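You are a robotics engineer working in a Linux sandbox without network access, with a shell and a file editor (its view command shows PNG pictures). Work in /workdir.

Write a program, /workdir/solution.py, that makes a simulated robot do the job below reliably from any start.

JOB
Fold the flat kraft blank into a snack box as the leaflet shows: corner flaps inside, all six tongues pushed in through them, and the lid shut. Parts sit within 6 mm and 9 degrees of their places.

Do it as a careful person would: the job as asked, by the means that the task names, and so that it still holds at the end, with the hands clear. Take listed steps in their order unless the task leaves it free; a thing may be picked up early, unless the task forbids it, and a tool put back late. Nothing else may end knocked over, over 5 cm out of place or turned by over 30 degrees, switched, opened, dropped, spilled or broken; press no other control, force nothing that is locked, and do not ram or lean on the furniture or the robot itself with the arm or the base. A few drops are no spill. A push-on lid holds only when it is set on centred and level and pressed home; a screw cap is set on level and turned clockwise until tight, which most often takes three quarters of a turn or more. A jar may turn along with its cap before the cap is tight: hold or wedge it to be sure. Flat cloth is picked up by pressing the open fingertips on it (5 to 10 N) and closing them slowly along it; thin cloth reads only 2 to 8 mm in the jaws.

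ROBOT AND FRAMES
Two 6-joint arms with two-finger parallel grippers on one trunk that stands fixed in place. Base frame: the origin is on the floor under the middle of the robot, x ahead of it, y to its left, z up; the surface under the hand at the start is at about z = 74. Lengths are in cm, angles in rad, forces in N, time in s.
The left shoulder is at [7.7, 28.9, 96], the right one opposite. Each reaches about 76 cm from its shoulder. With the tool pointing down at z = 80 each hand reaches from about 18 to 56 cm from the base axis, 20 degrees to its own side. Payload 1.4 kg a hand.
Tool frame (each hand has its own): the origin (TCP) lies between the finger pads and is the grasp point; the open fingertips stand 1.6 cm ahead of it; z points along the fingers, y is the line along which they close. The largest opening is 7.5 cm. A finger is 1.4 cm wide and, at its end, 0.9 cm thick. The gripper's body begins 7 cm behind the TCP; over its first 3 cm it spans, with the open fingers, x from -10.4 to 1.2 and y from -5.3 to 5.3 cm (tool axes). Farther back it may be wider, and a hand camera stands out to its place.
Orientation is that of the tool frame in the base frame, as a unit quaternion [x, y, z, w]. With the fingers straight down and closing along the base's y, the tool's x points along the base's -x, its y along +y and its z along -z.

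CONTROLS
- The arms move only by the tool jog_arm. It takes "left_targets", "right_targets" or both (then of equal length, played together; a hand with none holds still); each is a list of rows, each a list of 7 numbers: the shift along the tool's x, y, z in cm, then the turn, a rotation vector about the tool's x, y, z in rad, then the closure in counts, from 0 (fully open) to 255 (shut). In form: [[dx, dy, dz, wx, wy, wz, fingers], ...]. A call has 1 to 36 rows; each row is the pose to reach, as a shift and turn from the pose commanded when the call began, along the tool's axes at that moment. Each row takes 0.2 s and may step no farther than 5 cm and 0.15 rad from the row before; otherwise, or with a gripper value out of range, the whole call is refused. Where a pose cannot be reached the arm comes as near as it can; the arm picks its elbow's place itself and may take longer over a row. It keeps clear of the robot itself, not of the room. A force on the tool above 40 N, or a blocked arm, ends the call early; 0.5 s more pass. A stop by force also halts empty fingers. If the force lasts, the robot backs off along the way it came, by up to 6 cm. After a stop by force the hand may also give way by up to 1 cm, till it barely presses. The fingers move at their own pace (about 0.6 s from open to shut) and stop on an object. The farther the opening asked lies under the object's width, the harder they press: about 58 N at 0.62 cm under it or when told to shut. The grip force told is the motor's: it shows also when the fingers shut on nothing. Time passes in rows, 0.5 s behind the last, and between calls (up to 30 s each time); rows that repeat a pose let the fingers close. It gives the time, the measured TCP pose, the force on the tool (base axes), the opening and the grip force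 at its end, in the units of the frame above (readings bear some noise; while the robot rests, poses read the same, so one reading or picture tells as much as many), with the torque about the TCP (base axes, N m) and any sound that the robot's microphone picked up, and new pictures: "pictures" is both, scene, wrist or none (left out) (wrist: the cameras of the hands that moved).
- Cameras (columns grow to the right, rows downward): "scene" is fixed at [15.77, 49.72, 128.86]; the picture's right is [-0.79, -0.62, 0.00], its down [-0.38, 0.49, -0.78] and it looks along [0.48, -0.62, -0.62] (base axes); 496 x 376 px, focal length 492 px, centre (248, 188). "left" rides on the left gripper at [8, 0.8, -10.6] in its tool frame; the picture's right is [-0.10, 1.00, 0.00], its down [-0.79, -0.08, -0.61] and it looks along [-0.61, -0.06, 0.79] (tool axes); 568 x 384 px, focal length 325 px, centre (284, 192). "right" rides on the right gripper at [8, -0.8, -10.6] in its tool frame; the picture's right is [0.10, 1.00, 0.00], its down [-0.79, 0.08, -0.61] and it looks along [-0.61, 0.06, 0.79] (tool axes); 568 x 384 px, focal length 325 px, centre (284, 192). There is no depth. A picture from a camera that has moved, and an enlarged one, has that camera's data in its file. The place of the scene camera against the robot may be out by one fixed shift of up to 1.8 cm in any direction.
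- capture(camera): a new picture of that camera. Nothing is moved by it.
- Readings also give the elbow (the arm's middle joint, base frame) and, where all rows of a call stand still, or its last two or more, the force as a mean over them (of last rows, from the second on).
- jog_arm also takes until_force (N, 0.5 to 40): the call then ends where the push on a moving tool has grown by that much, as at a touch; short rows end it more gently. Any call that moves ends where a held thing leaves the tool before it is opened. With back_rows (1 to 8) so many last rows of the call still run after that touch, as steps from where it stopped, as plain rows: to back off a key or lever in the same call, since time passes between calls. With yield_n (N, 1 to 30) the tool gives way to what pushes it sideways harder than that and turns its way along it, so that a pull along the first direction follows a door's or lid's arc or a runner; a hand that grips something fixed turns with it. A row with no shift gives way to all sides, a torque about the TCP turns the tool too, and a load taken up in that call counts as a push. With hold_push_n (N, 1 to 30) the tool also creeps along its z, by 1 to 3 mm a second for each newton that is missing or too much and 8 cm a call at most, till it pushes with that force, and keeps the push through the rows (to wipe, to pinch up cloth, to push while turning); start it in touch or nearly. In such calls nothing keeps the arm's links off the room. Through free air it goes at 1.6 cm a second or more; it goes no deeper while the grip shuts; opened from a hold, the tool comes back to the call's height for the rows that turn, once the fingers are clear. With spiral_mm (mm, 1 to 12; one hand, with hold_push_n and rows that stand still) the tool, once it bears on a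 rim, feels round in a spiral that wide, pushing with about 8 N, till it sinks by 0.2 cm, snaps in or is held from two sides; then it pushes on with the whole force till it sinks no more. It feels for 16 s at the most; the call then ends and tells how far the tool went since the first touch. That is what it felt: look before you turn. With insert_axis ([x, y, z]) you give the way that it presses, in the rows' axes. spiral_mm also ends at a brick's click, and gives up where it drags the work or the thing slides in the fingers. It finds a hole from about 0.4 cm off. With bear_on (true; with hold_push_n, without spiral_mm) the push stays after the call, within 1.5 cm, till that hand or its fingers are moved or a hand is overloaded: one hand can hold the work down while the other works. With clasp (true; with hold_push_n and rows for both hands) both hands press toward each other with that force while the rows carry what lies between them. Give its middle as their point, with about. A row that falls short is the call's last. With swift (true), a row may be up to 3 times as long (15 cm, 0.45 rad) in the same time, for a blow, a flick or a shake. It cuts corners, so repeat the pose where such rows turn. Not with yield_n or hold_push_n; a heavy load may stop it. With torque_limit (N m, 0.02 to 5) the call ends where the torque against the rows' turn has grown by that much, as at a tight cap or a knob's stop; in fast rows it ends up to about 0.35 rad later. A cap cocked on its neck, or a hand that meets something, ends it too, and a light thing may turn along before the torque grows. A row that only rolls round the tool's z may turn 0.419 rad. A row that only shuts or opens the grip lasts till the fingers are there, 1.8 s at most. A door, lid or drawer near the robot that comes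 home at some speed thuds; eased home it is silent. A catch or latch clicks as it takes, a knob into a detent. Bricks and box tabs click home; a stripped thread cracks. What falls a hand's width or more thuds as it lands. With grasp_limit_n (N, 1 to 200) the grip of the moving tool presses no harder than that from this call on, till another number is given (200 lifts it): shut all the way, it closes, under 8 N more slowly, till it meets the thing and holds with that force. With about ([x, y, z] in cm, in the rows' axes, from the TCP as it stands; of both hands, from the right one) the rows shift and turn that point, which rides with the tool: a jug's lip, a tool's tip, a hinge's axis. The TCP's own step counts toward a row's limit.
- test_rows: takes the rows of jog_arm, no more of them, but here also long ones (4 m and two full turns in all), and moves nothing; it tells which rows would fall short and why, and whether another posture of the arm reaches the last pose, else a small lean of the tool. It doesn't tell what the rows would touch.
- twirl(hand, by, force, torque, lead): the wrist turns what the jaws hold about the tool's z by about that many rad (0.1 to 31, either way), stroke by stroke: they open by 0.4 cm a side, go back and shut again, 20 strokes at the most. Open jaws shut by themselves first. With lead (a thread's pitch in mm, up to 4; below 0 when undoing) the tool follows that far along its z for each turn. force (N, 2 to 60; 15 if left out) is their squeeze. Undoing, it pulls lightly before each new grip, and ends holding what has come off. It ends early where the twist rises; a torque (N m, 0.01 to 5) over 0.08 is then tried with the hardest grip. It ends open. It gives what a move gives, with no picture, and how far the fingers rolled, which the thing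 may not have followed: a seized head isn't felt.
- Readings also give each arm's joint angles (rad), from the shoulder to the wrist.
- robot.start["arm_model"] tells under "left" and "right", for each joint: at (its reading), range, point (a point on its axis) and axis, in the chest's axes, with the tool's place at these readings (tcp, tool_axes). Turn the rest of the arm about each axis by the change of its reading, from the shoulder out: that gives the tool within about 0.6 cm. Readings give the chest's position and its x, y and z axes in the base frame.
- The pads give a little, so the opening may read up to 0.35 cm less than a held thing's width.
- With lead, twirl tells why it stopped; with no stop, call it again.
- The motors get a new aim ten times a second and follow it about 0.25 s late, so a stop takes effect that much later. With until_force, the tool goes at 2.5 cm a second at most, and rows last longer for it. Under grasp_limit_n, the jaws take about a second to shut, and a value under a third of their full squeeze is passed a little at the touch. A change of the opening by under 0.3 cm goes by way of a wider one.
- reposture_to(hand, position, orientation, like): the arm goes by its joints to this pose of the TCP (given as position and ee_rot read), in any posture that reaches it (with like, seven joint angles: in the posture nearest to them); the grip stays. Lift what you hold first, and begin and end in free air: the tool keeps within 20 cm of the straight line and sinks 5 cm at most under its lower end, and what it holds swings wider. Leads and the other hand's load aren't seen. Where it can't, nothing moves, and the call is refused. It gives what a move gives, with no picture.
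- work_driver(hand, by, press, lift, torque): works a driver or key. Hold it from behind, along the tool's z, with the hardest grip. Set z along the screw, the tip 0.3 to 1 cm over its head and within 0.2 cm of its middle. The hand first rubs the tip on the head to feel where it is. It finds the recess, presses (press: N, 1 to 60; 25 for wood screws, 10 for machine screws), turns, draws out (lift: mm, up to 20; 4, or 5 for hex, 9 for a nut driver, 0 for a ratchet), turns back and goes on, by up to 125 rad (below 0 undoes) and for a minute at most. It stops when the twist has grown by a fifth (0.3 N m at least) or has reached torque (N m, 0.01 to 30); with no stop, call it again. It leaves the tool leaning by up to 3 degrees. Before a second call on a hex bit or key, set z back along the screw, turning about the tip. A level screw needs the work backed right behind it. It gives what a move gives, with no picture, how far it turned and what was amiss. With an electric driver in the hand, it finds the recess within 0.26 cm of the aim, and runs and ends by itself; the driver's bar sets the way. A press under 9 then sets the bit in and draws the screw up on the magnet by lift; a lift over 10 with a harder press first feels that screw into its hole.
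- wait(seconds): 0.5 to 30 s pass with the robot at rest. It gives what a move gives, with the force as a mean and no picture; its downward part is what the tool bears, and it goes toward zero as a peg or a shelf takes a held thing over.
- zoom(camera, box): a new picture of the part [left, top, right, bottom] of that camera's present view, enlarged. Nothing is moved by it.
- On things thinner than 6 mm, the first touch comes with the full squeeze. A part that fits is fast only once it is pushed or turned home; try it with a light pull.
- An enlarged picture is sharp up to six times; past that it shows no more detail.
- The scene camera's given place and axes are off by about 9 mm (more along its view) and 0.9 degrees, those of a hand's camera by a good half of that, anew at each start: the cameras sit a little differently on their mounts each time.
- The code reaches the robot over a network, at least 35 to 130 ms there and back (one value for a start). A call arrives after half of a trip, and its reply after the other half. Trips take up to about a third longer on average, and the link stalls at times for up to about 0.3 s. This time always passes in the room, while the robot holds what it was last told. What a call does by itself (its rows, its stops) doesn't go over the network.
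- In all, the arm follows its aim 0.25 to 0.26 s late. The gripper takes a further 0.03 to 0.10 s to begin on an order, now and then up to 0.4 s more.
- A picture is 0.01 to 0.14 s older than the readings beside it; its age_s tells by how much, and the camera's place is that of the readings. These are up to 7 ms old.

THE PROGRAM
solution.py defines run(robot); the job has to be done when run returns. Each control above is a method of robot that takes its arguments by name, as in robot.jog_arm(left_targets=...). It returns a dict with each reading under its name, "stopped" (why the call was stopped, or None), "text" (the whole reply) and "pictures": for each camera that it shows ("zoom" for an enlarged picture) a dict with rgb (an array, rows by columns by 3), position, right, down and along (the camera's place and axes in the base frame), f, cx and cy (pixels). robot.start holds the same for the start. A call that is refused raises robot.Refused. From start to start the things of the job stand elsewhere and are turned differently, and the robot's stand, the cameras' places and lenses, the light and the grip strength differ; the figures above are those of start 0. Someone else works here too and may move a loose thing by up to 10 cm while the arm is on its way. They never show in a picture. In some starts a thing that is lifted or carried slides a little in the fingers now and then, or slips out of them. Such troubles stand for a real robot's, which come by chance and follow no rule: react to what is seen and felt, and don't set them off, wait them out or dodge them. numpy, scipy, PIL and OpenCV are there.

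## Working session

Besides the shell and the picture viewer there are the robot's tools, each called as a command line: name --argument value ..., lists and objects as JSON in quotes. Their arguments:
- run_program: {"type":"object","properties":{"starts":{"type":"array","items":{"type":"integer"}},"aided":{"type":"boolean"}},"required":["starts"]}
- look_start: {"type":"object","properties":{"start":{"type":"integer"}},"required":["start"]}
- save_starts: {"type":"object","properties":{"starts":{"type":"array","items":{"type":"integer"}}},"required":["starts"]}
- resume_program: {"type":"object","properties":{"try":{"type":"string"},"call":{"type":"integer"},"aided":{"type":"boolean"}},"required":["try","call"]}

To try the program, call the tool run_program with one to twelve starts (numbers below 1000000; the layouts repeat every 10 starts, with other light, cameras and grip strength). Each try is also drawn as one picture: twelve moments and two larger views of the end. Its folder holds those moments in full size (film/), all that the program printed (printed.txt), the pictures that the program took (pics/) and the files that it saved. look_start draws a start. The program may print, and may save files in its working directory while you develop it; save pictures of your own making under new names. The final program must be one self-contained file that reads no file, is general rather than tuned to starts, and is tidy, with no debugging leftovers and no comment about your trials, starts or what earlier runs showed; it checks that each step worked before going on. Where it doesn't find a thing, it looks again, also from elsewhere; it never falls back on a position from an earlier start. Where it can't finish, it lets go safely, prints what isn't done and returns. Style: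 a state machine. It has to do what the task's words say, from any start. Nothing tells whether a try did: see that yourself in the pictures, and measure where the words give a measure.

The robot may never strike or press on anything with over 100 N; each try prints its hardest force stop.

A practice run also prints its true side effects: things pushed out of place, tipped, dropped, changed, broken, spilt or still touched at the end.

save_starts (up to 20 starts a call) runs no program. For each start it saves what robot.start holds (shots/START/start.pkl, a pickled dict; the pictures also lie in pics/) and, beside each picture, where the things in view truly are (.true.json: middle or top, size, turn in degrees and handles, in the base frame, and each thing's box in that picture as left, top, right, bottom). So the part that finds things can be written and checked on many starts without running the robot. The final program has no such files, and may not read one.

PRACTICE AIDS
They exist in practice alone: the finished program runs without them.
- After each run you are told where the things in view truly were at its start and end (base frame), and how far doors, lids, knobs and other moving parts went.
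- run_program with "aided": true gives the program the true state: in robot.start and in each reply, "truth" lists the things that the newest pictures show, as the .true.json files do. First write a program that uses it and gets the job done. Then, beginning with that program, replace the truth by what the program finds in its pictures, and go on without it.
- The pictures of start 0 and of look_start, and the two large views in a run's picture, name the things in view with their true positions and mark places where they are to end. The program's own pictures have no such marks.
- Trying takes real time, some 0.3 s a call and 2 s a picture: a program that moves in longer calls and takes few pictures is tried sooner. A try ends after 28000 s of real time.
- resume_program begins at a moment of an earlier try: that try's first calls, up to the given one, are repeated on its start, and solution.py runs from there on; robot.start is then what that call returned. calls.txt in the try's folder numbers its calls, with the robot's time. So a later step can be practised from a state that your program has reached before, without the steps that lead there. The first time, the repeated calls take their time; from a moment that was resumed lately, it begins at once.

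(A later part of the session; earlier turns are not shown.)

run_program --starts '[140,141,142,143,144,145,146,147,148,149]' --aided true

```text
start 140: the program ran to its end; ended at 1567 s after 849 calls; force stops 0; side effects: none; picture: runs/089_start140/film.png
truly, at the start (base frame, cm): kraft snack box middle [52.2, -5.7, 74.0], turned 25.0 degrees; kraft snack box left front tongue middle [43.4, -14.1, 75.0], turned to -0.0 degrees (shut 65.0, open 0.0); kraft snack box left back tongue middle [40.1, -7.0, 75.0], turned to -0.0 degrees (shut 65.0, open 0.0); kraft snack box left wall middle [43.2, -9.8, 74.7], turned to 12.0 degrees (shut 90.0, open 0.0); kraft snack box left front corner flap middle [47.1, -17.5, 74.7], turned to -0.0 degrees (shut 90.0, open 0.0); kraft snack box left lid tongue middle [34.6, 10.1, 74.4], turned to -0.0 degrees (shut 36.0, open 0.0); kraft snack box left lid corner flap middle [33.3, 13.4, 74.3], turned to -0.0 degrees (shut 90.0, open 0.0); kraft snack box left lid skirt middle [36.5, 6.8, 74.3], turned to 12.0 degrees (shut 90.0, open 0.0); large gold collar middle [43.5, -30.0, 75.7], turned -90.0 degrees; kraft snack box lid lip middle [41.5, 17.2, 74.4], turned to 12.0 degrees (shut 90.0, open 0.0); kraft snack box left back corner flap middle [40.9, -1.5, 74.0], turned to 0.0 degrees (shut 90.0, open 0.0); kraft snack box lid middle [44.6, 10.6, 74.0], turned to -0.0 degrees (shut 90.0, open 0.0); kraft snack box front wall middle [55.9, -13.6, 74.7], turned to 12.0 degrees (shut 90.0, open 0.0); kraft snack box back wall middle [48.4, 2.4, 74.0], turned to -0.0 degrees (shut 90.0, open 0.0); kraft snack box right lid corner flap middle [49.7, 21.1, 74.3], turned to -0.0 degrees (shut 90.0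, open 0.0); kraft snack box right lid tongue middle [51.4, 17.9, 74.4], turned to -0.0 degrees (shut 36.0, open 0.0)
truly, at the end (base frame, cm): kraft snack box right lid tongue middle [39.6, 11.0, 78.5], turned to 41.8 degrees (shut 36.0, open 0.0); large gold collar middle [43.5, -30.0, 75.7], turned -90.0 degrees; kraft snack box lid lip middle [46.6, 13.8, 78.9], turned to 83.4 degrees (shut 90.0, open 0.0); kraft snack box right lid skirt middle [39.5, 7.2, 79.0], turned to 90.3 degrees (shut 90.0, open 0.0); kraft snack box front wall middle [46.6, 13.5, 77.2], turned to 88.6 degrees (shut 90.0, open 0.0); kraft snack box right wall middle [40.1, 7.2, 77.1], turned to 90.3 degrees (shut 90.0, open 0.0); kraft snack box lid middle [47.0, 7.8, 80.4], turned to 91.3 degrees (shut 90.0, open 0.0); kraft snack box right back corner flap middle [40.5, 3.2, 76.9], turned to 90.0 degrees (shut 90.0, open 0.0); kraft snack box left lid corner flap middle [54.0, 12.6, 78.8], turned to 92.5 degrees (shut 90.0, open 0.0); kraft snack box left lid tongue middle [53.9, 11.9, 78.6], turned to 36.7 degrees (shut 36.0, open 0.0); kraft tape roll middle [54.5, 34.5, 75.8], turned -90.0 degrees; kraft snack box left lid skirt middle [54.5, 8.2, 79.0], turned to 90.8 degrees (shut 90.0, open 0.0); kraft snack box back wall middle [47.4, 1.9, 77.3], turned to 89.0 degrees (shut 90.0, open 0.0); tower base middle [44.5, -49.5, 75.7], turned -90.0 degrees; small gold collar middle [61.0, -32.5, 75.5], turned -90.0 degrees; wide hub middle [66.5, 37.0, 79.9], turned -90.0 degrees
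truly, parts that move: kraft snack box left front tongue turns from 65 (shut) to 0 (open) degrees: -0 at the start, -0 to 94.7 on the way, 67.2 at the end; kraft snack box left back tongue turns from 65 (shut) to 0 (open) degrees: -0 at the start, -0 to 86.2 on the way, 66.4 at the end; kraft snack box left wall turns from 90 (shut) to 0 (open) degrees: 12 at the start, 12 to 137.8 on the way, 90.3 at the end; kraft snack box left front corner flap turns from 90 (shut) to 0 (open) degrees: -0 at the start, -0 to 151.8 on the way, 89.9 at the end; kraft snack box left lid tongue turns from 36 (shut) to 0 (open) degrees: -0 at the start, -0 to 87.1 on the way, 36.7 at the end; kraft snack box left lid corner flap turns from 90 (shut) to 0 (open) degrees: -0 at the start, -0.1 to 158.9 on the way, 92.5 at the end; kraft snack box left lid skirt turns from 90 (shut) to 0 (open) degrees: 12 at the start, 12 to 150.5 on the way, 90.8 at the end; kraft snack box lid lip turns from 90 (shut) to 0 (open) degrees: 12 at the start, -0.1 to 91.5 on the way, 83.4 at the end

start 141: the program ran to its end; ended at 1844 s after 984 calls; force stops 0; side effects: none; picture: runs/089_start141/film.png
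truly, at the start (base frame, cm): kraft snack box middle [54.8, -3.7, 74.0], turned 19.0 degrees; kraft snack box left lid corner flap middle [38.0, 17.2, 74.3], turned to -0.0 degrees (shut 90.0, open 0.0); kraft snack box left lid tongue middle [39.0, 13.8, 74.4], turned to -0.0 degrees (shut 36.0, open 0.0); kraft snack box left lid skirt middle [40.5, 10.3, 74.3], turned to 12.0 degrees (shut 90.0, open 0.0); kraft snack box lid lip middle [46.6, 20.2, 74.4], turned to 12.0 degrees (shut 90.0, open 0.0); kraft snack box lid middle [49.0, 13.3, 74.0], turned to -0.0 degrees (shut 90.0, open 0.0); kraft snack box left back corner flap middle [44.1, 1.6, 74.0], turned to 0.0 degrees (shut 90.0, open 0.0); kraft snack box back wall middle [51.9, 4.7, 74.0], turned to -0.0 degrees (shut 90.0, open 0.0); kraft snack box left back tongue middle [42.6, -3.8, 75.0], turned to -0.0 degrees (shut 65.0, open 0.0); kraft snack box right lid corner flap middle [55.2, 23.1, 74.3], turned to -0.0 degrees (shut 90.0, open 0.0); kraft snack box right lid tongue middle [56.5, 19.8, 74.4], turned to -0.0 degrees (shut 36.0, open 0.0); kraft snack box left front tongue middle [45.2, -11.2, 75.0], turned to -0.0 degrees (shut 65.0, open 0.0); kraft snack box right lid skirt middle [57.4, 16.2, 74.3], turned to 12.0 degrees (shut 90.0, open 0.0); kraft snack box left wall middle [45.5, -6.9, 74.7], turned to 12.0 degrees (shut 90.0, open 0.0); kraft snack box left front corner flap middle [48.5, -15.0, 74.7], turned to -0.0 degrees (shut 90.0, open 0.0); kraft snack box right back corner flap middle [60.0, 7.1, 74.0], turned to 0.0 degrees (shut 90.0, open 0.0)
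truly, at the end (base frame, cm): kraft snack box right lid tongue middle [42.9, 11.2, 78.6], turned to 32.3 degrees (shut 36.0, open 0.0); kraft snack box right lid skirt middle [42.7, 7.5, 79.0], turned to 90.4 degrees (shut 90.0, open 0.0); kraft snack box lid lip middle [50.1, 13.8, 78.9], turned to 83.5 degrees (shut 90.0, open 0.0); kraft snack box right wall middle [43.4, 7.5, 77.1], turned to 90.2 degrees (shut 90.0, open 0.0); kraft snack box front wall middle [50.1, 13.5, 77.2], turned to 88.7 degrees (shut 90.0, open 0.0); kraft snack box lid middle [50.3, 7.8, 80.4], turned to 91.3 degrees (shut 90.0, open 0.0); large gold collar middle [53.5, -25.0, 75.7], turned -90.0 degrees; kraft snack box right back corner flap middle [43.6, 3.4, 76.9], turned to 89.6 degrees (shut 90.0, open 0.0); kraft snack box left lid corner flap middle [57.5, 12.4, 78.8], turned to 92.1 degrees (shut 90.0, open 0.0); kraft snack box left lid tongue middle [57.3, 11.7, 78.6], turned to 32.2 degrees (shut 36.0, open 0.0); kraft snack box back wall middle [50.5, 1.9, 77.3], turned to 89.0 degrees (shut 90.0, open 0.0); kraft snack box left lid skirt middle [57.8, 8.0, 79.0], turned to 90.8 degrees (shut 90.0, open 0.0); tower base middle [54.5, -44.5, 75.7], turned -90.0 degrees; kraft tape roll middle [64.5, 39.5, 75.8], turned -90.0 degrees; small gold collar middle [71.0, -27.5, 75.5], turned -90.0 degrees
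truly, parts that move: kraft snack box left lid corner flap turns from 90 (shut) to 0 (open) degrees: -0 at the start, -0.1 to 162 on the way, 92.1 at the end; kraft snack box left lid tongue turns from 36 (shut) to 0 (open) degrees: -0 at the start, -0 to 72.5 on the way, 32.2 at the end; kraft snack box left lid skirt turns from 90 (shut) to 0 (open) degrees: 12 at the start, 12 to 153.1 on the way, 90.8 at the end; kraft snack box lid lip turns from 90 (shut) to 0 (open) degrees: 12 at the start, -0.1 to 91.3 on the way, 83.5 at the end; kraft snack box lid turns from 90 (shut) to 0 (open) degrees: -0 at the start, -10.3 to 91.4 on the way, 91.3 at the end; kraft snack box left back corner flap turns from 90 (shut) to 0 (open) degrees: 0 at the start, 0 to 151.6 on the way, 89.6 at the end; kraft snack box back wall turns from 90 (shut) to 0 (open) degrees: -0 at the start, -3.1 to 90.7 on the way, 89 at the end; kraft snack box left back tongue turns from 65 (shut) to 0 (open) degrees: -0 at the start, -0 to 88.5 on the way, 70.1 at the end

start 142: the program ran to its end; ended at 1649 s after 871 calls; force stops 0; side effects: none; picture: runs/089_start142/film.png
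truly, at the start (base frame, cm): kraft snack box middle [55.7, -0.2, 74.0], turned 23.0 degrees; kraft snack box left lid tongue middle [38.7, 16.2, 74.4], turned to -0.0 degrees (shut 36.0, open 0.0); kraft snack box left lid corner flap middle [37.5, 19.5, 74.3], turned to -0.0 degrees (shut 90.0, open 0.0); kraft snack box left lid skirt middle [40.5, 12.8, 74.3], turned to 12.0 degrees (shut 90.0, open 0.0); kraft snack box lid lip middle [45.8, 23.1, 74.4], turned to 12.0 degrees (shut 90.0, open 0.0); kraft snack box lid middle [48.7, 16.3, 74.0], turned to -0.0 degrees (shut 90.0, open 0.0); kraft snack box left back tongue middle [43.6, -1.1, 75.0], turned to -0.0 degrees (shut 65.0, open 0.0); kraft snack box left front tongue middle [46.6, -8.3, 75.0], turned to -0.0 degrees (shut 65.0, open 0.0); kraft snack box left back corner flap middle [44.6, 4.3, 74.0], turned to 0.0 degrees (shut 90.0, open 0.0); kraft snack box left wall middle [46.7, -4.1, 74.7], turned to 11.9 degrees (shut 90.0, open 0.0); kraft snack box left front corner flap middle [50.2, -11.9, 74.7], turned to -0.0 degrees (shut 90.0, open 0.0); kraft snack box back wall middle [52.2, 8.0, 74.0], turned to -0.0 degrees (shut 90.0, open 0.0); kraft snack box right lid corner flap middle [54.2, 26.6, 74.3], turned to -0.0 degrees (shut 90.0, open 0.0); kraft snack box right lid tongue middle [55.7, 23.4, 74.4], turned to -0.0 degrees (shut 36.0, open 0.0); kraft snack box right lid skirt middle [56.9, 19.8, 74.3], turned to 12.0 degrees (shut 90.0, open 0.0); kraft snack box right back corner flap middle [60.2, 10.9, 74.0], turned to 0.0 degrees (shut 90.0, open 0.0)
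truly, at the end (base frame, cm): kraft snack box right lid tongue middle [43.0, 10.7, 78.6], turned to 33.2 degrees (shut 36.0, open 0.0); kraft snack box right lid skirt middle [42.9, 6.9, 79.0], turned to 90.6 degrees (shut 90.0, open 0.0); kraft snack box lid lip middle [50.1, 13.3, 78.9], turned to 83.4 degrees (shut 90.0, open 0.0); kraft snack box right wall middle [43.5, 6.9, 77.1], turned to 90.3 degrees (shut 90.0, open 0.0); kraft snack box front wall middle [50.2, 13.0, 77.2], turned to 88.6 degrees (shut 90.0, open 0.0); kraft snack box lid middle [50.4, 7.3, 80.4], turned to 91.3 degrees (shut 90.0, open 0.0); large gold collar middle [53.5, -25.0, 75.7], turned -90.0 degrees; kraft snack box right back corner flap middle [43.8, 2.8, 76.9], turned to 90.0 degrees (shut 90.0, open 0.0); kraft snack box left lid corner flap middle [57.5, 11.9, 78.8], turned to 92.6 degrees (shut 90.0, open 0.0); kraft snack box left lid tongue middle [57.4, 11.3, 78.6], turned to 37.8 degrees (shut 36.0, open 0.0); kraft snack box back wall middle [50.6, 1.4, 77.3], turned to 89.0 degrees (shut 90.0, open 0.0); kraft snack box left lid skirt middle [57.9, 7.5, 79.0], turned to 90.8 degrees (shut 90.0, open 0.0); tower base middle [54.5, -44.5, 75.7], turned -90.0 degrees; kraft tape roll middle [64.5, 39.5, 75.8], turned -90.0 degrees; small gold collar middle [71.0, -27.5, 75.5], turned -90.0 degrees
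truly, parts that move: kraft snack box left lid tongue turns from 36 (shut) to 0 (open) degrees: -0 at the start, -0 to 89.2 on the way, 37.8 at the end; kraft snack box left lid corner flap turns from 90 (shut) to 0 (open) degrees: -0 at the start, -0.1 to 160.6 on the way, 92.6 at the end; kraft snack box left lid skirt turns from 90 (shut) to 0 (open) degrees: 12 at the start, 12 to 151.6 on the way, 90.8 at the end; kraft snack box lid lip turns from 90 (shut) to 0 (open) degrees: 12 at the start, 0 to 91.1 on the way, 83.4 at the end; kraft snack box lid turns from 90 (shut) to 0 (open) degrees: -0 at the start, -10.4 to 91.3 on the way, 91.3 at the end; kraft snack box left back tongue turns from 65 (shut) to 0 (open) degrees: -0 at the start, -0 to 97.3 on the way, 68.9 at the end; kraft snack box left front tongue turns from 65 (shut) to 0 (open) degrees: -0 at the start, -0 to 86.3 on the way, 67.9 at the end; kraft snack box left back corner flap turns from 90 (shut) to 0 (open) degrees: 0 at the start, 0 to 153.7 on the way, 89.9 at the end

start 143: the program ran to its end; ended at 2038 s after 1078 calls; force stops 0; side effects: none; picture: runs/089_start143/film.png
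truly, at the start (base frame, cm): kraft snack box middle [48.0, 4.7, 74.0], turned 7.0 degrees; kraft snack box left lid skirt middle [36.9, 21.4, 74.3], turned to 12.0 degrees (shut 90.0, open 0.0); kraft snack box left back tongue middle [36.1, 7.1, 75.0], turned to -0.0 degrees (shut 65.0, open 0.0); kraft snack box left back corner flap middle [38.6, 12.1, 74.0], turned to 0.0 degrees (shut 90.0, open 0.0); kraft snack box left lid tongue middle [36.1, 25.1, 74.4], turned to -0.0 degrees (shut 36.0, open 0.0); kraft snack box left lid corner flap middle [35.8, 28.6, 74.3], turned to -0.0 degrees (shut 90.0, open 0.0); kraft snack box left wall middle [38.3, 3.5, 74.7], turned to 12.0 degrees (shut 90.0, open 0.0); kraft snack box left front tongue middle [37.1, -0.6, 75.0], turned to -0.0 degrees (shut 65.0, open 0.0); kraft snack box left front corner flap middle [39.6, -5.0, 74.7], turned to -0.0 degrees (shut 90.0, open 0.0); kraft snack box lid middle [45.8, 22.6, 74.0], turned to -0.0 degrees (shut 90.0, open 0.0); kraft snack box back wall middle [46.9, 13.6, 74.0], turned to -0.0 degrees (shut 90.0, open 0.0); kraft snack box lid lip middle [44.8, 29.8, 74.4], turned to 12.0 degrees (shut 90.0, open 0.0); large gold collar middle [43.5, -20.0, 75.7], turned -90.0 degrees; kraft snack box front wall middle [49.2, -4.0, 74.7], turned to 12.0 degrees (shut 90.0, open 0.0); kraft snack box right back corner flap middle [55.3, 14.2, 74.0], turned to 0.0 degrees (shut 90.0, open 0.0); kraft snack box right lid skirt middle [54.6, 23.7, 74.3], turned to 12.0 degrees (shut 90.0, open 0.0)
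truly, at the end (base frame, cm): kraft snack box right lid tongue middle [39.3, 11.0, 78.6], turned to 33.4 degrees (shut 36.0, open 0.0); large gold collar middle [43.5, -20.0, 75.7], turned -90.0 degrees; kraft snack box lid lip middle [46.4, 13.6, 78.9], turned to 83.4 degrees (shut 90.0, open 0.0); kraft snack box right lid skirt middle [39.1, 7.3, 79.0], turned to 90.3 degrees (shut 90.0, open 0.0); kraft snack box front wall middle [46.4, 13.3, 77.2], turned to 88.7 degrees (shut 90.0, open 0.0); kraft snack box right wall middle [39.7, 7.3, 77.1], turned to 90.3 degrees (shut 90.0, open 0.0); kraft snack box lid middle [46.6, 7.6, 80.4], turned to 91.3 degrees (shut 90.0, open 0.0); tower base middle [44.5, -39.5, 75.7], turned -90.0 degrees; kraft snack box right back corner flap middle [40.0, 3.2, 76.9], turned to 90.0 degrees (shut 90.0, open 0.0); kraft snack box left lid corner flap middle [53.8, 12.2, 78.8], turned to 92.6 degrees (shut 90.0, open 0.0); kraft snack box left lid tongue middle [53.6, 11.5, 78.5], turned to 41.5 degrees (shut 36.0, open 0.0); kraft snack box left lid skirt middle [54.1, 7.8, 79.0], turned to 90.4 degrees (shut 90.0, open 0.0); kraft snack box back wall middle [46.8, 1.7, 77.3], turned to 89.0 degrees (shut 90.0, open 0.0); small gold collar middle [61.0, -22.5, 75.5], turned -90.0 degrees; kraft tape roll middle [54.5, 44.5, 75.8], turned -90.0 degrees; thumb nut middle [62.0, -36.5, 75.8], turned 90.0 degrees
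truly, parts that move: kraft snack box left lid skirt turns from 90 (shut) to 0 (open) degrees: 12 at the start, 12 to 159.2 on the way, 90.4 at the end; kraft snack box left back tongue turns from 65 (shut) to 0 (open) degrees: -0 at the start, -0 to 96.9 on the way, 67 at the end; kraft snack box left back corner flap turns from 90 (shut) to 0 (open) degrees: 0 at the start, 0 to 148.9 on the way, 90 at the end; kraft snack box left lid tongue turns from 36 (shut) to 0 (open) degrees: -0 at the start, -0 to 96 on the way, 41.5 at the end; kraft snack box left lid corner flap turns from 90 (shut) to 0 (open) degrees: -0 at the start, -0.1 to 160.2 on the way, 92.6 at the end; kraft snack box left wall turns from 90 (shut) to 0 (open) degrees: 12 at the start, 12 to 138.4 on the way, 90.3 at the end; kraft snack box left front tongue turns from 65 (shut) to 0 (open) degrees: -0 at the start, -0 to 86.9 on the way, 64.8 at the end; kraft snack box left front corner flap turns from 90 (shut) to 0 (open) degrees: -0 at the start, -0.1 to 152.2 on the way, 90 at the end

start 144: the program ran to its end; ended at 1737 s after 956 calls; force stops 0; side effects: none; picture: runs/089_start144/film.png
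truly, at the start (base frame, cm): kraft snack box middle [54.1, -5.1, 74.0], turned 41.0 degrees; kraft snack box left lid corner flap middle [30.7, 8.1, 74.3], turned to -0.0 degrees (shut 90.0, open 0.0); kraft snack box left lid tongue middle [32.9, 5.3, 74.4], turned to -0.0 degrees (shut 36.0, open 0.0); kraft snack box left lid skirt middle [35.6, 2.6, 74.3], turned to 12.0 degrees (shut 90.0, open 0.0); kraft snack box lid lip middle [37.6, 14.0, 74.4], turned to 12.0 degrees (shut 90.0, open 0.0); kraft snack box lid middle [42.4, 8.5, 74.0], turned to -0.0 degrees (shut 90.0, open 0.0); kraft snack box left back tongue middle [42.8, -9.7, 75.0], turned to -0.0 degrees (shut 65.0, open 0.0); kraft snack box left front tongue middle [47.9, -15.6, 75.0], turned to -0.0 degrees (shut 65.0, open 0.0); kraft snack box left back corner flap middle [42.1, -4.2, 74.0], turned to 0.0 degrees (shut 90.0, open 0.0); kraft snack box right lid corner flap middle [44.5, 19.9, 74.3], turned to -0.0 degrees (shut 90.0, open 0.0); kraft snack box right lid tongue middle [47.0, 17.3, 74.4], turned to -0.0 degrees (shut 36.0, open 0.0); kraft snack box left wall middle [46.6, -11.6, 74.7], turned to 11.9 degrees (shut 90.0, open 0.0); kraft snack box back wall middle [48.3, 1.6, 74.0], turned to -0.0 degrees (shut 90.0, open 0.0); kraft snack box right lid skirt middle [49.2, 14.3, 74.3], turned to 12.0 degrees (shut 90.0, open 0.0); kraft snack box left front corner flap middle [52.4, -17.9, 74.7], turned to -0.0 degrees (shut 90.0, open 0.0); large gold collar middle [53.5, -30.0, 75.7], turned -90.0 degrees
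truly, at the end (base frame, cm): kraft snack box right lid tongue middle [42.4, 11.9, 78.5], turned to 36.5 degrees (shut 36.0, open 0.0); kraft snack box right lid skirt middle [42.4, 8.1, 79.0], turned to 88.3 degrees (shut 90.0, open 0.0); kraft snack box lid lip middle [49.5, 14.7, 78.9], turned to 83.7 degrees (shut 90.0, open 0.0); kraft snack box right wall middle [43.1, 8.2, 77.1], turned to 90.3 degrees (shut 90.0, open 0.0); kraft snack box front wall middle [49.5, 14.4, 77.2], turned to 88.7 degrees (shut 90.0, open 0.0); kraft snack box lid middle [49.9, 8.7, 80.4], turned to 91.3 degrees (shut 90.0, open 0.0); kraft snack box right back corner flap middle [43.4, 4.1, 76.9], turned to 90.0 degrees (shut 90.0, open 0.0); large gold collar middle [53.5, -30.0, 75.7], turned -90.0 degrees; kraft snack box left lid corner flap middle [57.0, 13.5, 78.8], turned to 91.9 degrees (shut 90.0, open 0.0); kraft snack box left lid tongue middle [56.9, 12.9, 78.6], turned to 33.2 degrees (shut 36.0, open 0.0); kraft snack box back wall middle [50.3, 2.9, 77.3], turned to 89.0 degrees (shut 90.0, open 0.0); kraft snack box left lid skirt middle [57.4, 9.2, 79.0], turned to 90.8 degrees (shut 90.0, open 0.0); kraft tape roll middle [64.5, 34.5, 75.8], turned -90.0 degrees; tower base middle [54.5, -49.5, 75.7], turned -90.0 degrees; small gold collar middle [71.0, -32.5, 75.5], turned -90.0 degrees
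truly, parts that move: kraft snack box left lid corner flap turns from 90 (shut) to 0 (open) degrees: -0 at the start, -0.1 to 157.9 on the way, 91.9 at the end; kraft snack box left lid tongue turns from 36 (shut) to 0 (open) degrees: -0 at the start, -0 to 75.9 on the way, 33.2 at the end; kraft snack box left lid skirt turns from 90 (shut) to 0 (open) degrees: 12 at the start, 12 to 152.9 on the way, 90.8 at the end; kraft snack box lid lip turns from 90 (shut) to 0 (open) degrees: 12 at the start, 0 to 91.7 on the way, 83.7 at the end; kraft snack box lid turns from 90 (shut) to 0 (open) degrees: -0 at the start, -10.2 to 91.3 on the way, 91.3 at the end; kraft snack box left back tongue turns from 65 (shut) to 0 (open) degrees: -0 at the start, -0 to 81.6 on the way, 64.8 at the end; kraft snack box left front tongue turns from 65 (shut) to 0 (open) degrees: -0 at the start, -0 to 100.1 on the way, 66.8 at the end; kraft snack box left back corner flap turns from 90 (shut) to 0 (open) degrees: 0 at the start, 0 to 150.6 on the way, 90 at the end

start 145: the program ran to its end; ended at 1716 s after 927 calls; force stops 0; side effects: none; picture: runs/089_start145/film.png
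truly, at the start (base frame, cm): kraft snack box middle [50.4, -12.8, 74.0], turned 2.0 degrees; kraft snack box left lid skirt middle [40.8, 4.8, 74.3], turned to 12.0 degrees (shut 90.0, open 0.0); kraft snack box left lid tongue middle [40.3, 8.6, 74.4], turned to -0.0 degrees (shut 36.0, open 0.0); kraft snack box left back tongue middle [38.7, -9.3, 75.0], turned to -0.0 degrees (shut 65.0, open 0.0); kraft snack box left lid corner flap middle [40.3, 12.1, 74.3], turned to -0.0 degrees (shut 90.0, open 0.0); kraft snack box left back corner flap middle [41.6, -4.6, 74.0], turned to 0.0 degrees (shut 90.0, open 0.0); kraft snack box left front tongue middle [39.0, -17.1, 75.0], turned to -0.0 degrees (shut 65.0, open 0.0); kraft snack box left front corner flap middle [41.1, -21.7, 74.7], turned to -0.0 degrees (shut 90.0, open 0.0); kraft snack box left wall middle [40.5, -13.1, 74.7], turned to 12.0 degrees (shut 90.0, open 0.0); kraft snack box lid middle [49.7, 5.2, 74.0], turned to -0.0 degrees (shut 90.0, open 0.0); kraft snack box front wall middle [50.7, -21.5, 74.7], turned to 12.0 degrees (shut 90.0, open 0.0); kraft snack box back wall middle [50.0, -3.9, 74.0], turned to -0.0 degrees (shut 90.0, open 0.0); kraft snack box lid lip middle [49.4, 12.5, 74.4], turned to 12.0 degrees (shut 90.0, open 0.0); large gold collar middle [48.5, -35.0, 75.7], turned -90.0 degrees; kraft snack box right lid skirt middle [58.6, 5.5, 74.3], turned to 12.0 degrees (shut 90.0, open 0.0); kraft snack box right front corner flap middle [60.3, -21.0, 74.7], turned to -0.0 degrees (shut 90.0, open 0.0)
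truly, at the end (base frame, cm): kraft snack box right lid tongue middle [39.1, 11.1, 78.6], turned to 33.7 degrees (shut 36.0, open 0.0); kraft snack box lid lip middle [46.2, 13.7, 78.9], turned to 83.4 degrees (shut 90.0, open 0.0); kraft snack box right lid skirt middle [38.9, 7.4, 79.0], turned to 90.3 degrees (shut 90.0, open 0.0); kraft snack box front wall middle [46.2, 13.4, 77.2], turned to 88.7 degrees (shut 90.0, open 0.0); kraft snack box right wall middle [39.6, 7.4, 77.1], turned to 90.3 degrees (shut 90.0, open 0.0); kraft snack box lid middle [46.5, 7.7, 80.4], turned to 91.3 degrees (shut 90.0, open 0.0); large gold collar middle [48.5, -35.0, 75.7], turned -90.0 degrees; kraft snack box right back corner flap middle [39.9, 3.3, 76.9], turned to 89.9 degrees (shut 90.0, open 0.0); kraft snack box left lid corner flap middle [53.6, 12.3, 78.8], turned to 92.5 degrees (shut 90.0, open 0.0); kraft snack box left lid tongue middle [53.5, 11.7, 78.6], turned to 36.2 degrees (shut 36.0, open 0.0); kraft snack box left lid skirt middle [54.0, 8.0, 79.0], turned to 90.8 degrees (shut 90.0, open 0.0); kraft snack box back wall middle [46.7, 1.9, 77.3], turned to 89.0 degrees (shut 90.0, open 0.0); kraft tape roll middle [59.5, 29.5, 75.8], turned -90.0 degrees; tower base middle [49.5, -54.5, 75.7], turned -90.0 degrees; tape dispenser middle [62.4, 46.0, 78.5], turned -90.0 degrees; small gold collar middle [66.0, -37.5, 75.5], turned -90.0 degrees
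truly, parts that move: kraft snack box left lid skirt turns from 90 (shut) to 0 (open) degrees: 12 at the start, 12 to 152.9 on the way, 90.8 at the end; kraft snack box left lid tongue turns from 36 (shut) to 0 (open) degrees: -0 at the start, -0 to 86.3 on the way, 36.2 at the end; kraft snack box left back tongue turns from 65 (shut) to 0 (open) degrees: -0 at the start, -0 to 87.7 on the way, 66.8 at the end; kraft snack box left lid corner flap turns from 90 (shut) to 0 (open) degrees: -0 at the start, -0.1 to 159.2 on the way, 92.5 at the end; kraft snack box left back corner flap turns from 90 (shut) to 0 (open) degrees: 0 at the start, 0 to 147.3 on the way, 89.8 at the end; kraft snack box left front tongue turns from 65 (shut) to 0 (open) degrees: -0 at the start, -0 to 86.7 on the way, 64.1 at the end; kraft snack box left front corner flap turns from 90 (shut) to 0 (open) degrees: -0 at the start, -0 to 151.6 on the way, 89.9 at the end; kraft snack box left wall turns from 90 (shut) to 0 (open) degrees: 12 at the start, 12 to 138.7 on the way, 90.3 at the end

start 146: the program ran to its end; ended at 1547 s after 853 calls; force stops 0; side effects: none; picture: runs/089_start146/film.png
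truly, at the start (base frame, cm): kraft snack box middle [52.7, -11.2, 74.0], turned 24.0 degrees; kraft snack box left lid corner flap middle [34.0, 8.1, 74.3], turned to -0.0 degrees (shut 90.0, open 0.0); kraft snack box left lid tongue middle [35.4, 4.8, 74.4], turned to -0.0 degrees (shut 36.0, open 0.0); kraft snack box left lid skirt middle [37.2, 1.5, 74.3], turned to 12.0 degrees (shut 90.0, open 0.0); kraft snack box lid lip middle [42.3, 11.9, 74.4], turned to 12.0 degrees (shut 90.0, open 0.0); kraft snack box lid middle [45.3, 5.2, 74.0], turned to -0.0 degrees (shut 90.0, open 0.0); kraft snack box right lid corner flap middle [50.6, 15.6, 74.3], turned to -0.0 degrees (shut 90.0, open 0.0); kraft snack box left back corner flap middle [41.5, -6.9, 74.0], turned to 0.0 degrees (shut 90.0, open 0.0); kraft snack box right lid tongue middle [52.2, 12.4, 74.4], turned to -0.0 degrees (shut 36.0, open 0.0); kraft snack box right lid skirt middle [53.5, 8.9, 74.3], turned to 12.0 degrees (shut 90.0, open 0.0); kraft snack box back wall middle [49.0, -3.1, 74.0], turned to -0.0 degrees (shut 90.0, open 0.0); kraft snack box left back tongue middle [40.5, -12.4, 75.0], turned to -0.0 degrees (shut 65.0, open 0.0); kraft snack box left front tongue middle [43.7, -19.5, 75.0], turned to -0.0 degrees (shut 65.0, open 0.0); kraft snack box left wall middle [43.7, -15.2, 74.7], turned to 12.0 degrees (shut 90.0, open 0.0); kraft snack box right back corner flap middle [56.9, 0.0, 74.0], turned to 0.0 degrees (shut 90.0, open 0.0); kraft snack box left front corner flap middle [47.4, -23.0, 74.7], turned to -0.0 degrees (shut 90.0, open 0.0)
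truly, at the end (base frame, cm): kraft snack box right lid tongue middle [39.8, 10.9, 78.6], turned to 32.9 degrees (shut 36.0, open 0.0); kraft snack box lid lip middle [46.9, 13.6, 78.9], turned to 83.5 degrees (shut 90.0, open 0.0); kraft snack box right lid skirt middle [39.7, 7.1, 79.0], turned to 90.6 degrees (shut 90.0, open 0.0); kraft snack box front wall middle [46.9, 13.3, 77.2], turned to 88.6 degrees (shut 90.0, open 0.0); kraft snack box right wall middle [40.4, 7.2, 77.1], turned to 90.3 degrees (shut 90.0, open 0.0); kraft snack box lid middle [47.3, 7.6, 80.4], turned to 91.3 degrees (shut 90.0, open 0.0); large gold collar middle [48.5, -35.0, 75.7], turned -90.0 degrees; kraft snack box right back corner flap middle [40.7, 3.1, 76.9], turned to 89.9 degrees (shut 90.0, open 0.0); kraft snack box left lid corner flap middle [54.3, 12.4, 78.8], turned to 92.0 degrees (shut 90.0, open 0.0); kraft snack box left lid tongue middle [54.3, 11.7, 78.6], turned to 31.7 degrees (shut 36.0, open 0.0); kraft snack box left lid skirt middle [54.8, 8.0, 79.0], turned to 90.8 degrees (shut 90.0, open 0.0); kraft snack box back wall middle [47.6, 1.8, 77.3], turned to 89.0 degrees (shut 90.0, open 0.0); kraft tape roll middle [59.5, 29.5, 75.8], turned -90.0 degrees; tower base middle [49.5, -54.5, 75.7], turned -90.0 degrees; tape dispenser middle [62.4, 46.0, 78.5], turned -90.0 degrees; small gold collar middle [66.0, -37.5, 75.5], turned -90.0 degrees
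truly, parts that move: kraft snack box left lid corner flap turns from 90 (shut) to 0 (open) degrees: -0 at the start, -0.1 to 157.5 on the way, 92 at the end; kraft snack box left lid tongue turns from 36 (shut) to 0 (open) degrees: -0 at the start, -0 to 73.7 on the way, 31.7 at the end; kraft snack box left lid skirt turns from 90 (shut) to 0 (open) degrees: 12 at the start, 12 to 152.1 on the way, 90.8 at the end; kraft snack box lid lip turns from 90 (shut) to 0 (open) degrees: 12 at the start, 0 to 91.6 on the way, 83.5 at the end; kraft snack box lid turns from 90 (shut) to 0 (open) degrees: -0 at the start, -6.6 to 91.3 on the way, 91.3 at the end; kraft snack box right lid corner flap turns from 90 (shut) to 0 (open) degrees: -0 at the start, -0.1 to 160.5 on the way, 92 at the end; kraft snack box left back corner flap turns from 90 (shut) to 0 (open) degrees: 0 at the start, 0 to 146.8 on the way, 89.7 at the end; kraft snack box right lid tongue turns from 36 (shut) to 0 (open) degrees: -0 at the start, -0 to 75.7 on the way, 32.9 at the end

start 147: the program ran to its end; ended at 1755 s after 975 calls; force stops 0; side effects: none; picture: runs/089_start147/film.png
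truly, at the start (base frame, cm): kraft snack box middle [44.6, -4.2, 74.0], turned -1.0 degrees; kraft snack box left front corner flap middle [34.7, -12.6, 74.7], turned to -0.0 degrees (shut 90.0, open 0.0); large gold collar middle [43.5, -30.0, 75.7], turned -90.0 degrees; kraft snack box front wall middle [44.3, -13.0, 74.7], turned to 11.8 degrees (shut 90.0, open 0.0); kraft snack box left lid skirt middle [36.1, 13.9, 74.3], turned to 12.0 degrees (shut 90.0, open 0.0); kraft snack box left front tongue middle [32.9, -7.8, 75.0], turned to -0.0 degrees (shut 65.0, open 0.0); kraft snack box left lid tongue middle [35.9, 17.7, 74.4], turned to -0.0 degrees (shut 36.0, open 0.0); kraft snack box left back corner flap middle [36.3, 4.5, 74.0], turned to 0.0 degrees (shut 90.0, open 0.0); kraft snack box left back tongue middle [33.1, 0.0, 75.0], turned to -0.0 degrees (shut 65.0, open 0.0); kraft snack box left lid corner flap middle [36.1, 21.2, 74.3], turned to -0.0 degrees (shut 90.0, open 0.0); kraft snack box left wall middle [34.7, -4.0, 74.7], turned to 11.9 degrees (shut 90.0, open 0.0); kraft snack box lid middle [45.0, 13.7, 74.0], turned to -0.0 degrees (shut 90.0, open 0.0); kraft snack box back wall middle [44.8, 4.7, 74.0], turned to -0.0 degrees (shut 90.0, open 0.0); kraft snack box right front corner flap middle [54.0, -13.1, 74.7], turned to -0.0 degrees (shut 90.0, open 0.0); kraft snack box lid lip middle [45.2, 21.0, 74.4], turned to 12.0 degrees (shut 90.0, open 0.0); kraft snack box right front tongue middle [56.0, -8.4, 75.0], turned to -0.0 degrees (shut 65.0, open 0.0)
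truly, at the end (base frame, cm): large gold collar middle [43.5, -30.0, 75.7], turned -90.0 degrees; kraft snack box right lid tongue middle [40.9, 10.5, 78.5], turned to 37.4 degrees (shut 36.0, open 0.0); kraft snack box lid lip middle [48.0, 13.0, 78.9], turned to 83.3 degrees (shut 90.0, open 0.0); kraft snack box right lid skirt middle [40.6, 6.7, 79.0], turned to 90.1 degrees (shut 90.0, open 0.0); kraft snack box front wall middle [48.0, 12.7, 77.2], turned to 88.7 degrees (shut 90.0, open 0.0); kraft snack box right wall middle [41.3, 6.7, 77.1], turned to 90.3 degrees (shut 90.0, open 0.0); kraft snack box lid middle [48.2, 7.0, 80.4], turned to 91.3 degrees (shut 90.0, open 0.0); kraft snack box right back corner flap middle [41.5, 2.7, 76.9], turned to 90.0 degrees (shut 90.0, open 0.0); kraft snack box left lid corner flap middle [55.4, 11.5, 78.8], turned to 92.6 degrees (shut 90.0, open 0.0); kraft tape roll middle [54.5, 34.5, 75.8], turned -90.0 degrees; kraft snack box left lid tongue middle [55.2, 10.9, 78.6], turned to 36.7 degrees (shut 36.0, open 0.0); kraft snack box left lid skirt middle [55.7, 7.1, 79.0], turned to 90.8 degrees (shut 90.0, open 0.0); kraft snack box back wall middle [48.3, 1.2, 77.3], turned to 89.0 degrees (shut 90.0, open 0.0); tower base middle [44.5, -49.5, 75.7], turned -90.0 degrees; small gold collar middle [61.0, -32.5, 75.5], turned -90.0 degrees; wide hub middle [66.5, 37.0, 79.9], turned -90.0 degrees
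truly, parts that move: kraft snack box left front corner flap turns from 90 (shut) to 0 (open) degrees: -0 at the start, -0.1 to 149.6 on the way, 90 at the end; kraft snack box front wall turns from 90 (shut) to 0 (open) degrees: 11.8 at the start, 0.2 to 91.1 on the way, 88.7 at the end; kraft snack box left lid skirt turns from 90 (shut) to 0 (open) degrees: 12 at the start, 12 to 153.5 on the way, 90.8 at the end; kraft snack box left front tongue turns from 65 (shut) to 0 (open) degrees: -0 at the start, -0 to 93.6 on the way, 67.8 at the end; kraft snack box left lid tongue turns from 36 (shut) to 0 (open) degrees: -0 at the start, -0 to 86.2 on the way, 36.7 at the end; kraft snack box left back corner flap turns from 90 (shut) to 0 (open) degrees: 0 at the start, 0 to 152.6 on the way, 90 at the end; kraft snack box left back tongue turns from 65 (shut) to 0 (open) degrees: -0 at the start, -0 to 92.7 on the way, 65.1 at the end; kraft snack box left lid corner flap turns from 90 (shut) to 0 (open) degrees: -0 at the start, -0.1 to 160.5 on the way, 92.6 at the end

start 148: the program ran to its end; ended at 1814 s after 1015 calls; force stops 0; side effects: none; picture: runs/089_start148/film.png
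truly, at the start (base frame, cm): kraft snack box middle [51.2, -1.0, 74.0], turned 6.0 degrees; kraft snack box left lid tongue middle [39.9, 19.7, 74.4], turned to -0.0 degrees (shut 36.0, open 0.0); kraft snack box left lid skirt middle [40.5, 16.0, 74.3], turned to 12.0 degrees (shut 90.0, open 0.0); kraft snack box left lid corner flap middle [39.7, 23.3, 74.3], turned to -0.0 degrees (shut 90.0, open 0.0); kraft snack box left back corner flap middle [42.0, 6.7, 74.0], turned to 0.0 degrees (shut 90.0, open 0.0); kraft snack box lid middle [49.4, 16.9, 74.0], turned to -0.0 degrees (shut 90.0, open 0.0); kraft snack box lid lip middle [48.7, 24.2, 74.4], turned to 12.0 degrees (shut 90.0, open 0.0); kraft snack box left back tongue middle [39.3, 1.8, 75.0], turned to -0.0 degrees (shut 65.0, open 0.0); kraft snack box back wall middle [50.3, 7.9, 74.0], turned to -0.0 degrees (shut 90.0, open 0.0); kraft snack box left front tongue middle [40.1, -6.0, 75.0], turned to -0.0 degrees (shut 65.0, open 0.0); kraft snack box left wall middle [41.4, -1.9, 74.7], turned to 12.0 degrees (shut 90.0, open 0.0); kraft snack box left front corner flap middle [42.4, -10.5, 74.7], turned to -0.0 degrees (shut 90.0, open 0.0); kraft snack box right lid skirt middle [58.4, 17.7, 74.3], turned to 12.0 degrees (shut 90.0, open 0.0); kraft snack box right lid tongue middle [58.3, 21.5, 74.4], turned to -0.0 degrees (shut 36.0, open 0.0); kraft snack box right lid corner flap middle [57.8, 25.0, 74.3], turned to -0.0 degrees (shut 90.0, open 0.0); kraft snack box right back corner flap middle [58.8, 8.3, 74.0], turned to 0.0 degrees (shut 90.0, open 0.0)
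truly, at the end (base frame, cm): kraft snack box right lid tongue middle [40.1, 10.3, 78.6], turned to 32.4 degrees (shut 36.0, open 0.0); kraft snack box lid lip middle [47.2, 13.0, 78.9], turned to 83.5 degrees (shut 90.0, open 0.0); large gold collar middle [48.5, -25.0, 75.7], turned -90.0 degrees; kraft snack box right lid skirt middle [40.0, 6.6, 79.0], turned to 90.0 degrees (shut 90.0, open 0.0); kraft snack box front wall middle [47.2, 12.7, 77.2], turned to 88.7 degrees (shut 90.0, open 0.0); kraft snack box right wall middle [40.7, 6.6, 77.1], turned to 90.3 degrees (shut 90.0, open 0.0); kraft snack box lid middle [47.5, 7.0, 80.4], turned to 91.3 degrees (shut 90.0, open 0.0); kraft snack box right back corner flap middle [41.0, 2.5, 76.9], turned to 90.0 degrees (shut 90.0, open 0.0); kraft snack box left lid corner flap middle [54.6, 11.7, 78.8], turned to 92.0 degrees (shut 90.0, open 0.0); kraft snack box left lid tongue middle [54.5, 11.1, 78.6], turned to 31.8 degrees (shut 36.0, open 0.0); kraft snack box left lid skirt middle [55.1, 7.4, 79.0], turned to 90.8 degrees (shut 90.0, open 0.0); kraft snack box back wall middle [47.8, 1.2, 77.3], turned to 89.0 degrees (shut 90.0, open 0.0); tower base middle [49.5, -44.5, 75.7], turned -90.0 degrees; kraft tape roll middle [59.5, 39.5, 75.8], turned -90.0 degrees; small gold collar middle [66.0, -27.5, 75.5], turned -90.0 degrees; thumb nut middle [67.0, -41.5, 75.8], turned 90.0 degrees
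truly, parts that move: kraft snack box left lid tongue turns from 36 (shut) to 0 (open) degrees: -0 at the start, -0 to 75.6 on the way, 31.8 at the end; kraft snack box left lid skirt turns from 90 (shut) to 0 (open) degrees: 12 at the start, 12 to 155 on the way, 90.8 at the end; kraft snack box left lid corner flap turns from 90 (shut) to 0 (open) degrees: -0 at the start, -0.1 to 159.5 on the way, 92 at the end; kraft snack box left back corner flap turns from 90 (shut) to 0 (open) degrees: 0 at the start, 0 to 145.3 on the way, 89.4 at the end; kraft snack box lid turns from 90 (shut) to 0 (open) degrees: -0 at the start, -6 to 91.4 on the way, 91.3 at the end; kraft snack box lid lip turns from 90 (shut) to 0 (open) degrees: 12 at the start, -0.1 to 91.6 on the way, 83.5 at the end; kraft snack box left back tongue turns from 65 (shut) to 0 (open) degrees: -0 at the start, -0 to 101.2 on the way, 66.9 at the end; kraft snack box back wall turns from 90 (shut) to 0 (open) degrees: -0 at the start, -1.9 to 91 on the way, 89 at the end

start 149: the program ran to its end; ended at 2070 s after 1133 calls; force stops 0; side effects: none; picture: runs/089_start149/film.png
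truly, at the start (base frame, cm): kraft snack box middle [45.8, -3.4, 74.0], turned -21.0 degrees; kraft snack box left back tongue middle [36.4, 4.5, 75.0], turned to -0.0 degrees (shut 65.0, open 0.0); kraft snack box left back corner flap middle [41.0, 7.6, 74.0], turned to 0.0 degrees (shut 90.0, open 0.0); kraft snack box left wall middle [36.6, 0.2, 74.7], turned to 12.0 degrees (shut 90.0, open 0.0); kraft snack box left front tongue middle [33.6, -2.8, 75.0], turned to -0.0 degrees (shut 65.0, open 0.0); kraft snack box left lid skirt middle [43.9, 16.6, 74.3], turned to 12.0 degrees (shut 90.0, open 0.0); kraft snack box left lid tongue middle [45.0, 20.2, 74.4], turned to -0.0 degrees (shut 36.0, open 0.0); kraft snack box left front corner flap middle [33.7, -7.9, 74.7], turned to -0.0 degrees (shut 90.0, open 0.0); kraft snack box back wall middle [49.0, 4.9, 74.0], turned to -0.0 degrees (shut 90.0, open 0.0); kraft snack box left lid corner flap middle [46.5, 23.5, 74.3], turned to -0.0 degrees (shut 90.0, open 0.0); kraft snack box lid middle [52.3, 13.4, 74.0], turned to -0.0 degrees (shut 90.0, open 0.0); kraft snack box front wall middle [42.6, -11.5, 74.7], turned to 12.0 degrees (shut 90.0, open 0.0); large gold collar middle [43.5, -25.0, 75.7], turned -90.0 degrees; kraft snack box lid lip middle [54.9, 20.2, 74.4], turned to 12.0 degrees (shut 90.0, open 0.0); kraft snack box right back corner flap middle [56.7, 1.5, 74.0], turned to 0.0 degrees (shut 90.0, open 0.0); kraft snack box right front corner flap middle [51.6, -14.9, 74.7], turned to -0.0 degrees (shut 90.0, open 0.0)
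truly, at the end (base frame, cm): kraft snack box middle [43.5, 15.4, 74.0], turned -173.0 degrees; kraft snack box right lid skirt middle [36.0, 14.6, 79.0], turned to 90.5 degrees (shut 90.0, open 0.0); kraft snack box lid lip middle [42.7, 21.6, 78.9], turned to 83.4 degrees (shut 90.0, open 0.0); kraft snack box lid middle [43.5, 15.6, 80.4], turned to 90.0 degrees (shut 90.0, open 0.0); kraft snack box front wall middle [42.8, 21.1, 77.2], turned to 88.6 degrees (shut 90.0, open 0.0); kraft snack box right wall middle [36.7, 14.5, 77.1], turned to 90.3 degrees (shut 90.0, open 0.0); large gold collar middle [43.5, -25.0, 75.7], turned -90.0 degrees; kraft snack box left lid corner flap middle [49.2, 21.1, 78.8], turned to 127.8 degrees (shut 90.0, open 0.0); kraft snack box left lid tongue middle [50.3, 20.2, 78.6], turned to 32.2 degrees (shut 36.0, open 0.0); kraft snack box back wall middle [44.2, 9.8, 77.3], turned to 90.3 degrees (shut 90.0, open 0.0); kraft snack box left lid skirt middle [51.1, 16.5, 79.0], turned to 85.0 degrees (shut 90.0, open 0.0); kraft snack box left wall middle [50.5, 16.3, 77.1], turned to 87.3 degrees (shut 90.0, open 0.0); tower base middle [44.5, -44.5, 75.7], turned -90.0 degrees; kraft tape roll middle [54.5, 39.5, 75.8], turned -90.0 degrees; small gold collar middle [61.0, -27.5, 75.5], turned -90.0 degrees; thumb nut middle [62.0, -41.5, 75.8], turned 90.0 degrees
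truly, parts that move: kraft snack box left back tongue turns from 65 (shut) to 0 (open) degrees: -0 at the start, -0 to 90.2 on the way, 66.6 at the end; kraft snack box left back corner flap turns from 90 (shut) to 0 (open) degrees: 0 at the start, 0 to 153.4 on the way, 89.2 at the end; kraft snack box left wall turns from 90 (shut) to 0 (open) degrees: 12 at the start, 12 to 140.5 on the way, 87.3 at the end; kraft snack box left front tongue turns from 65 (shut) to 0 (open) degrees: -0 at the start, -0 to 91.6 on the way, 58.3 at the end; kraft snack box left lid skirt turns from 90 (shut) to 0 (open) degrees: 12 at the start, 12 to 155.7 on the way, 85 at the end; kraft snack box left lid tongue turns from 36 (shut) to 0 (open) degrees: -0 at the start, -0 to 73.8 on the way, 32.2 at the end; kraft snack box left front corner flap turns from 90 (shut) to 0 (open) degrees: -0 at the start, -0 to 152 on the way, 127.5 at the end; kraft snack box back wall turns from 90 (shut) to 0 (open) degrees: -0 at the start, -1.4 to 90.9 on the way, 90.3 at the end
```

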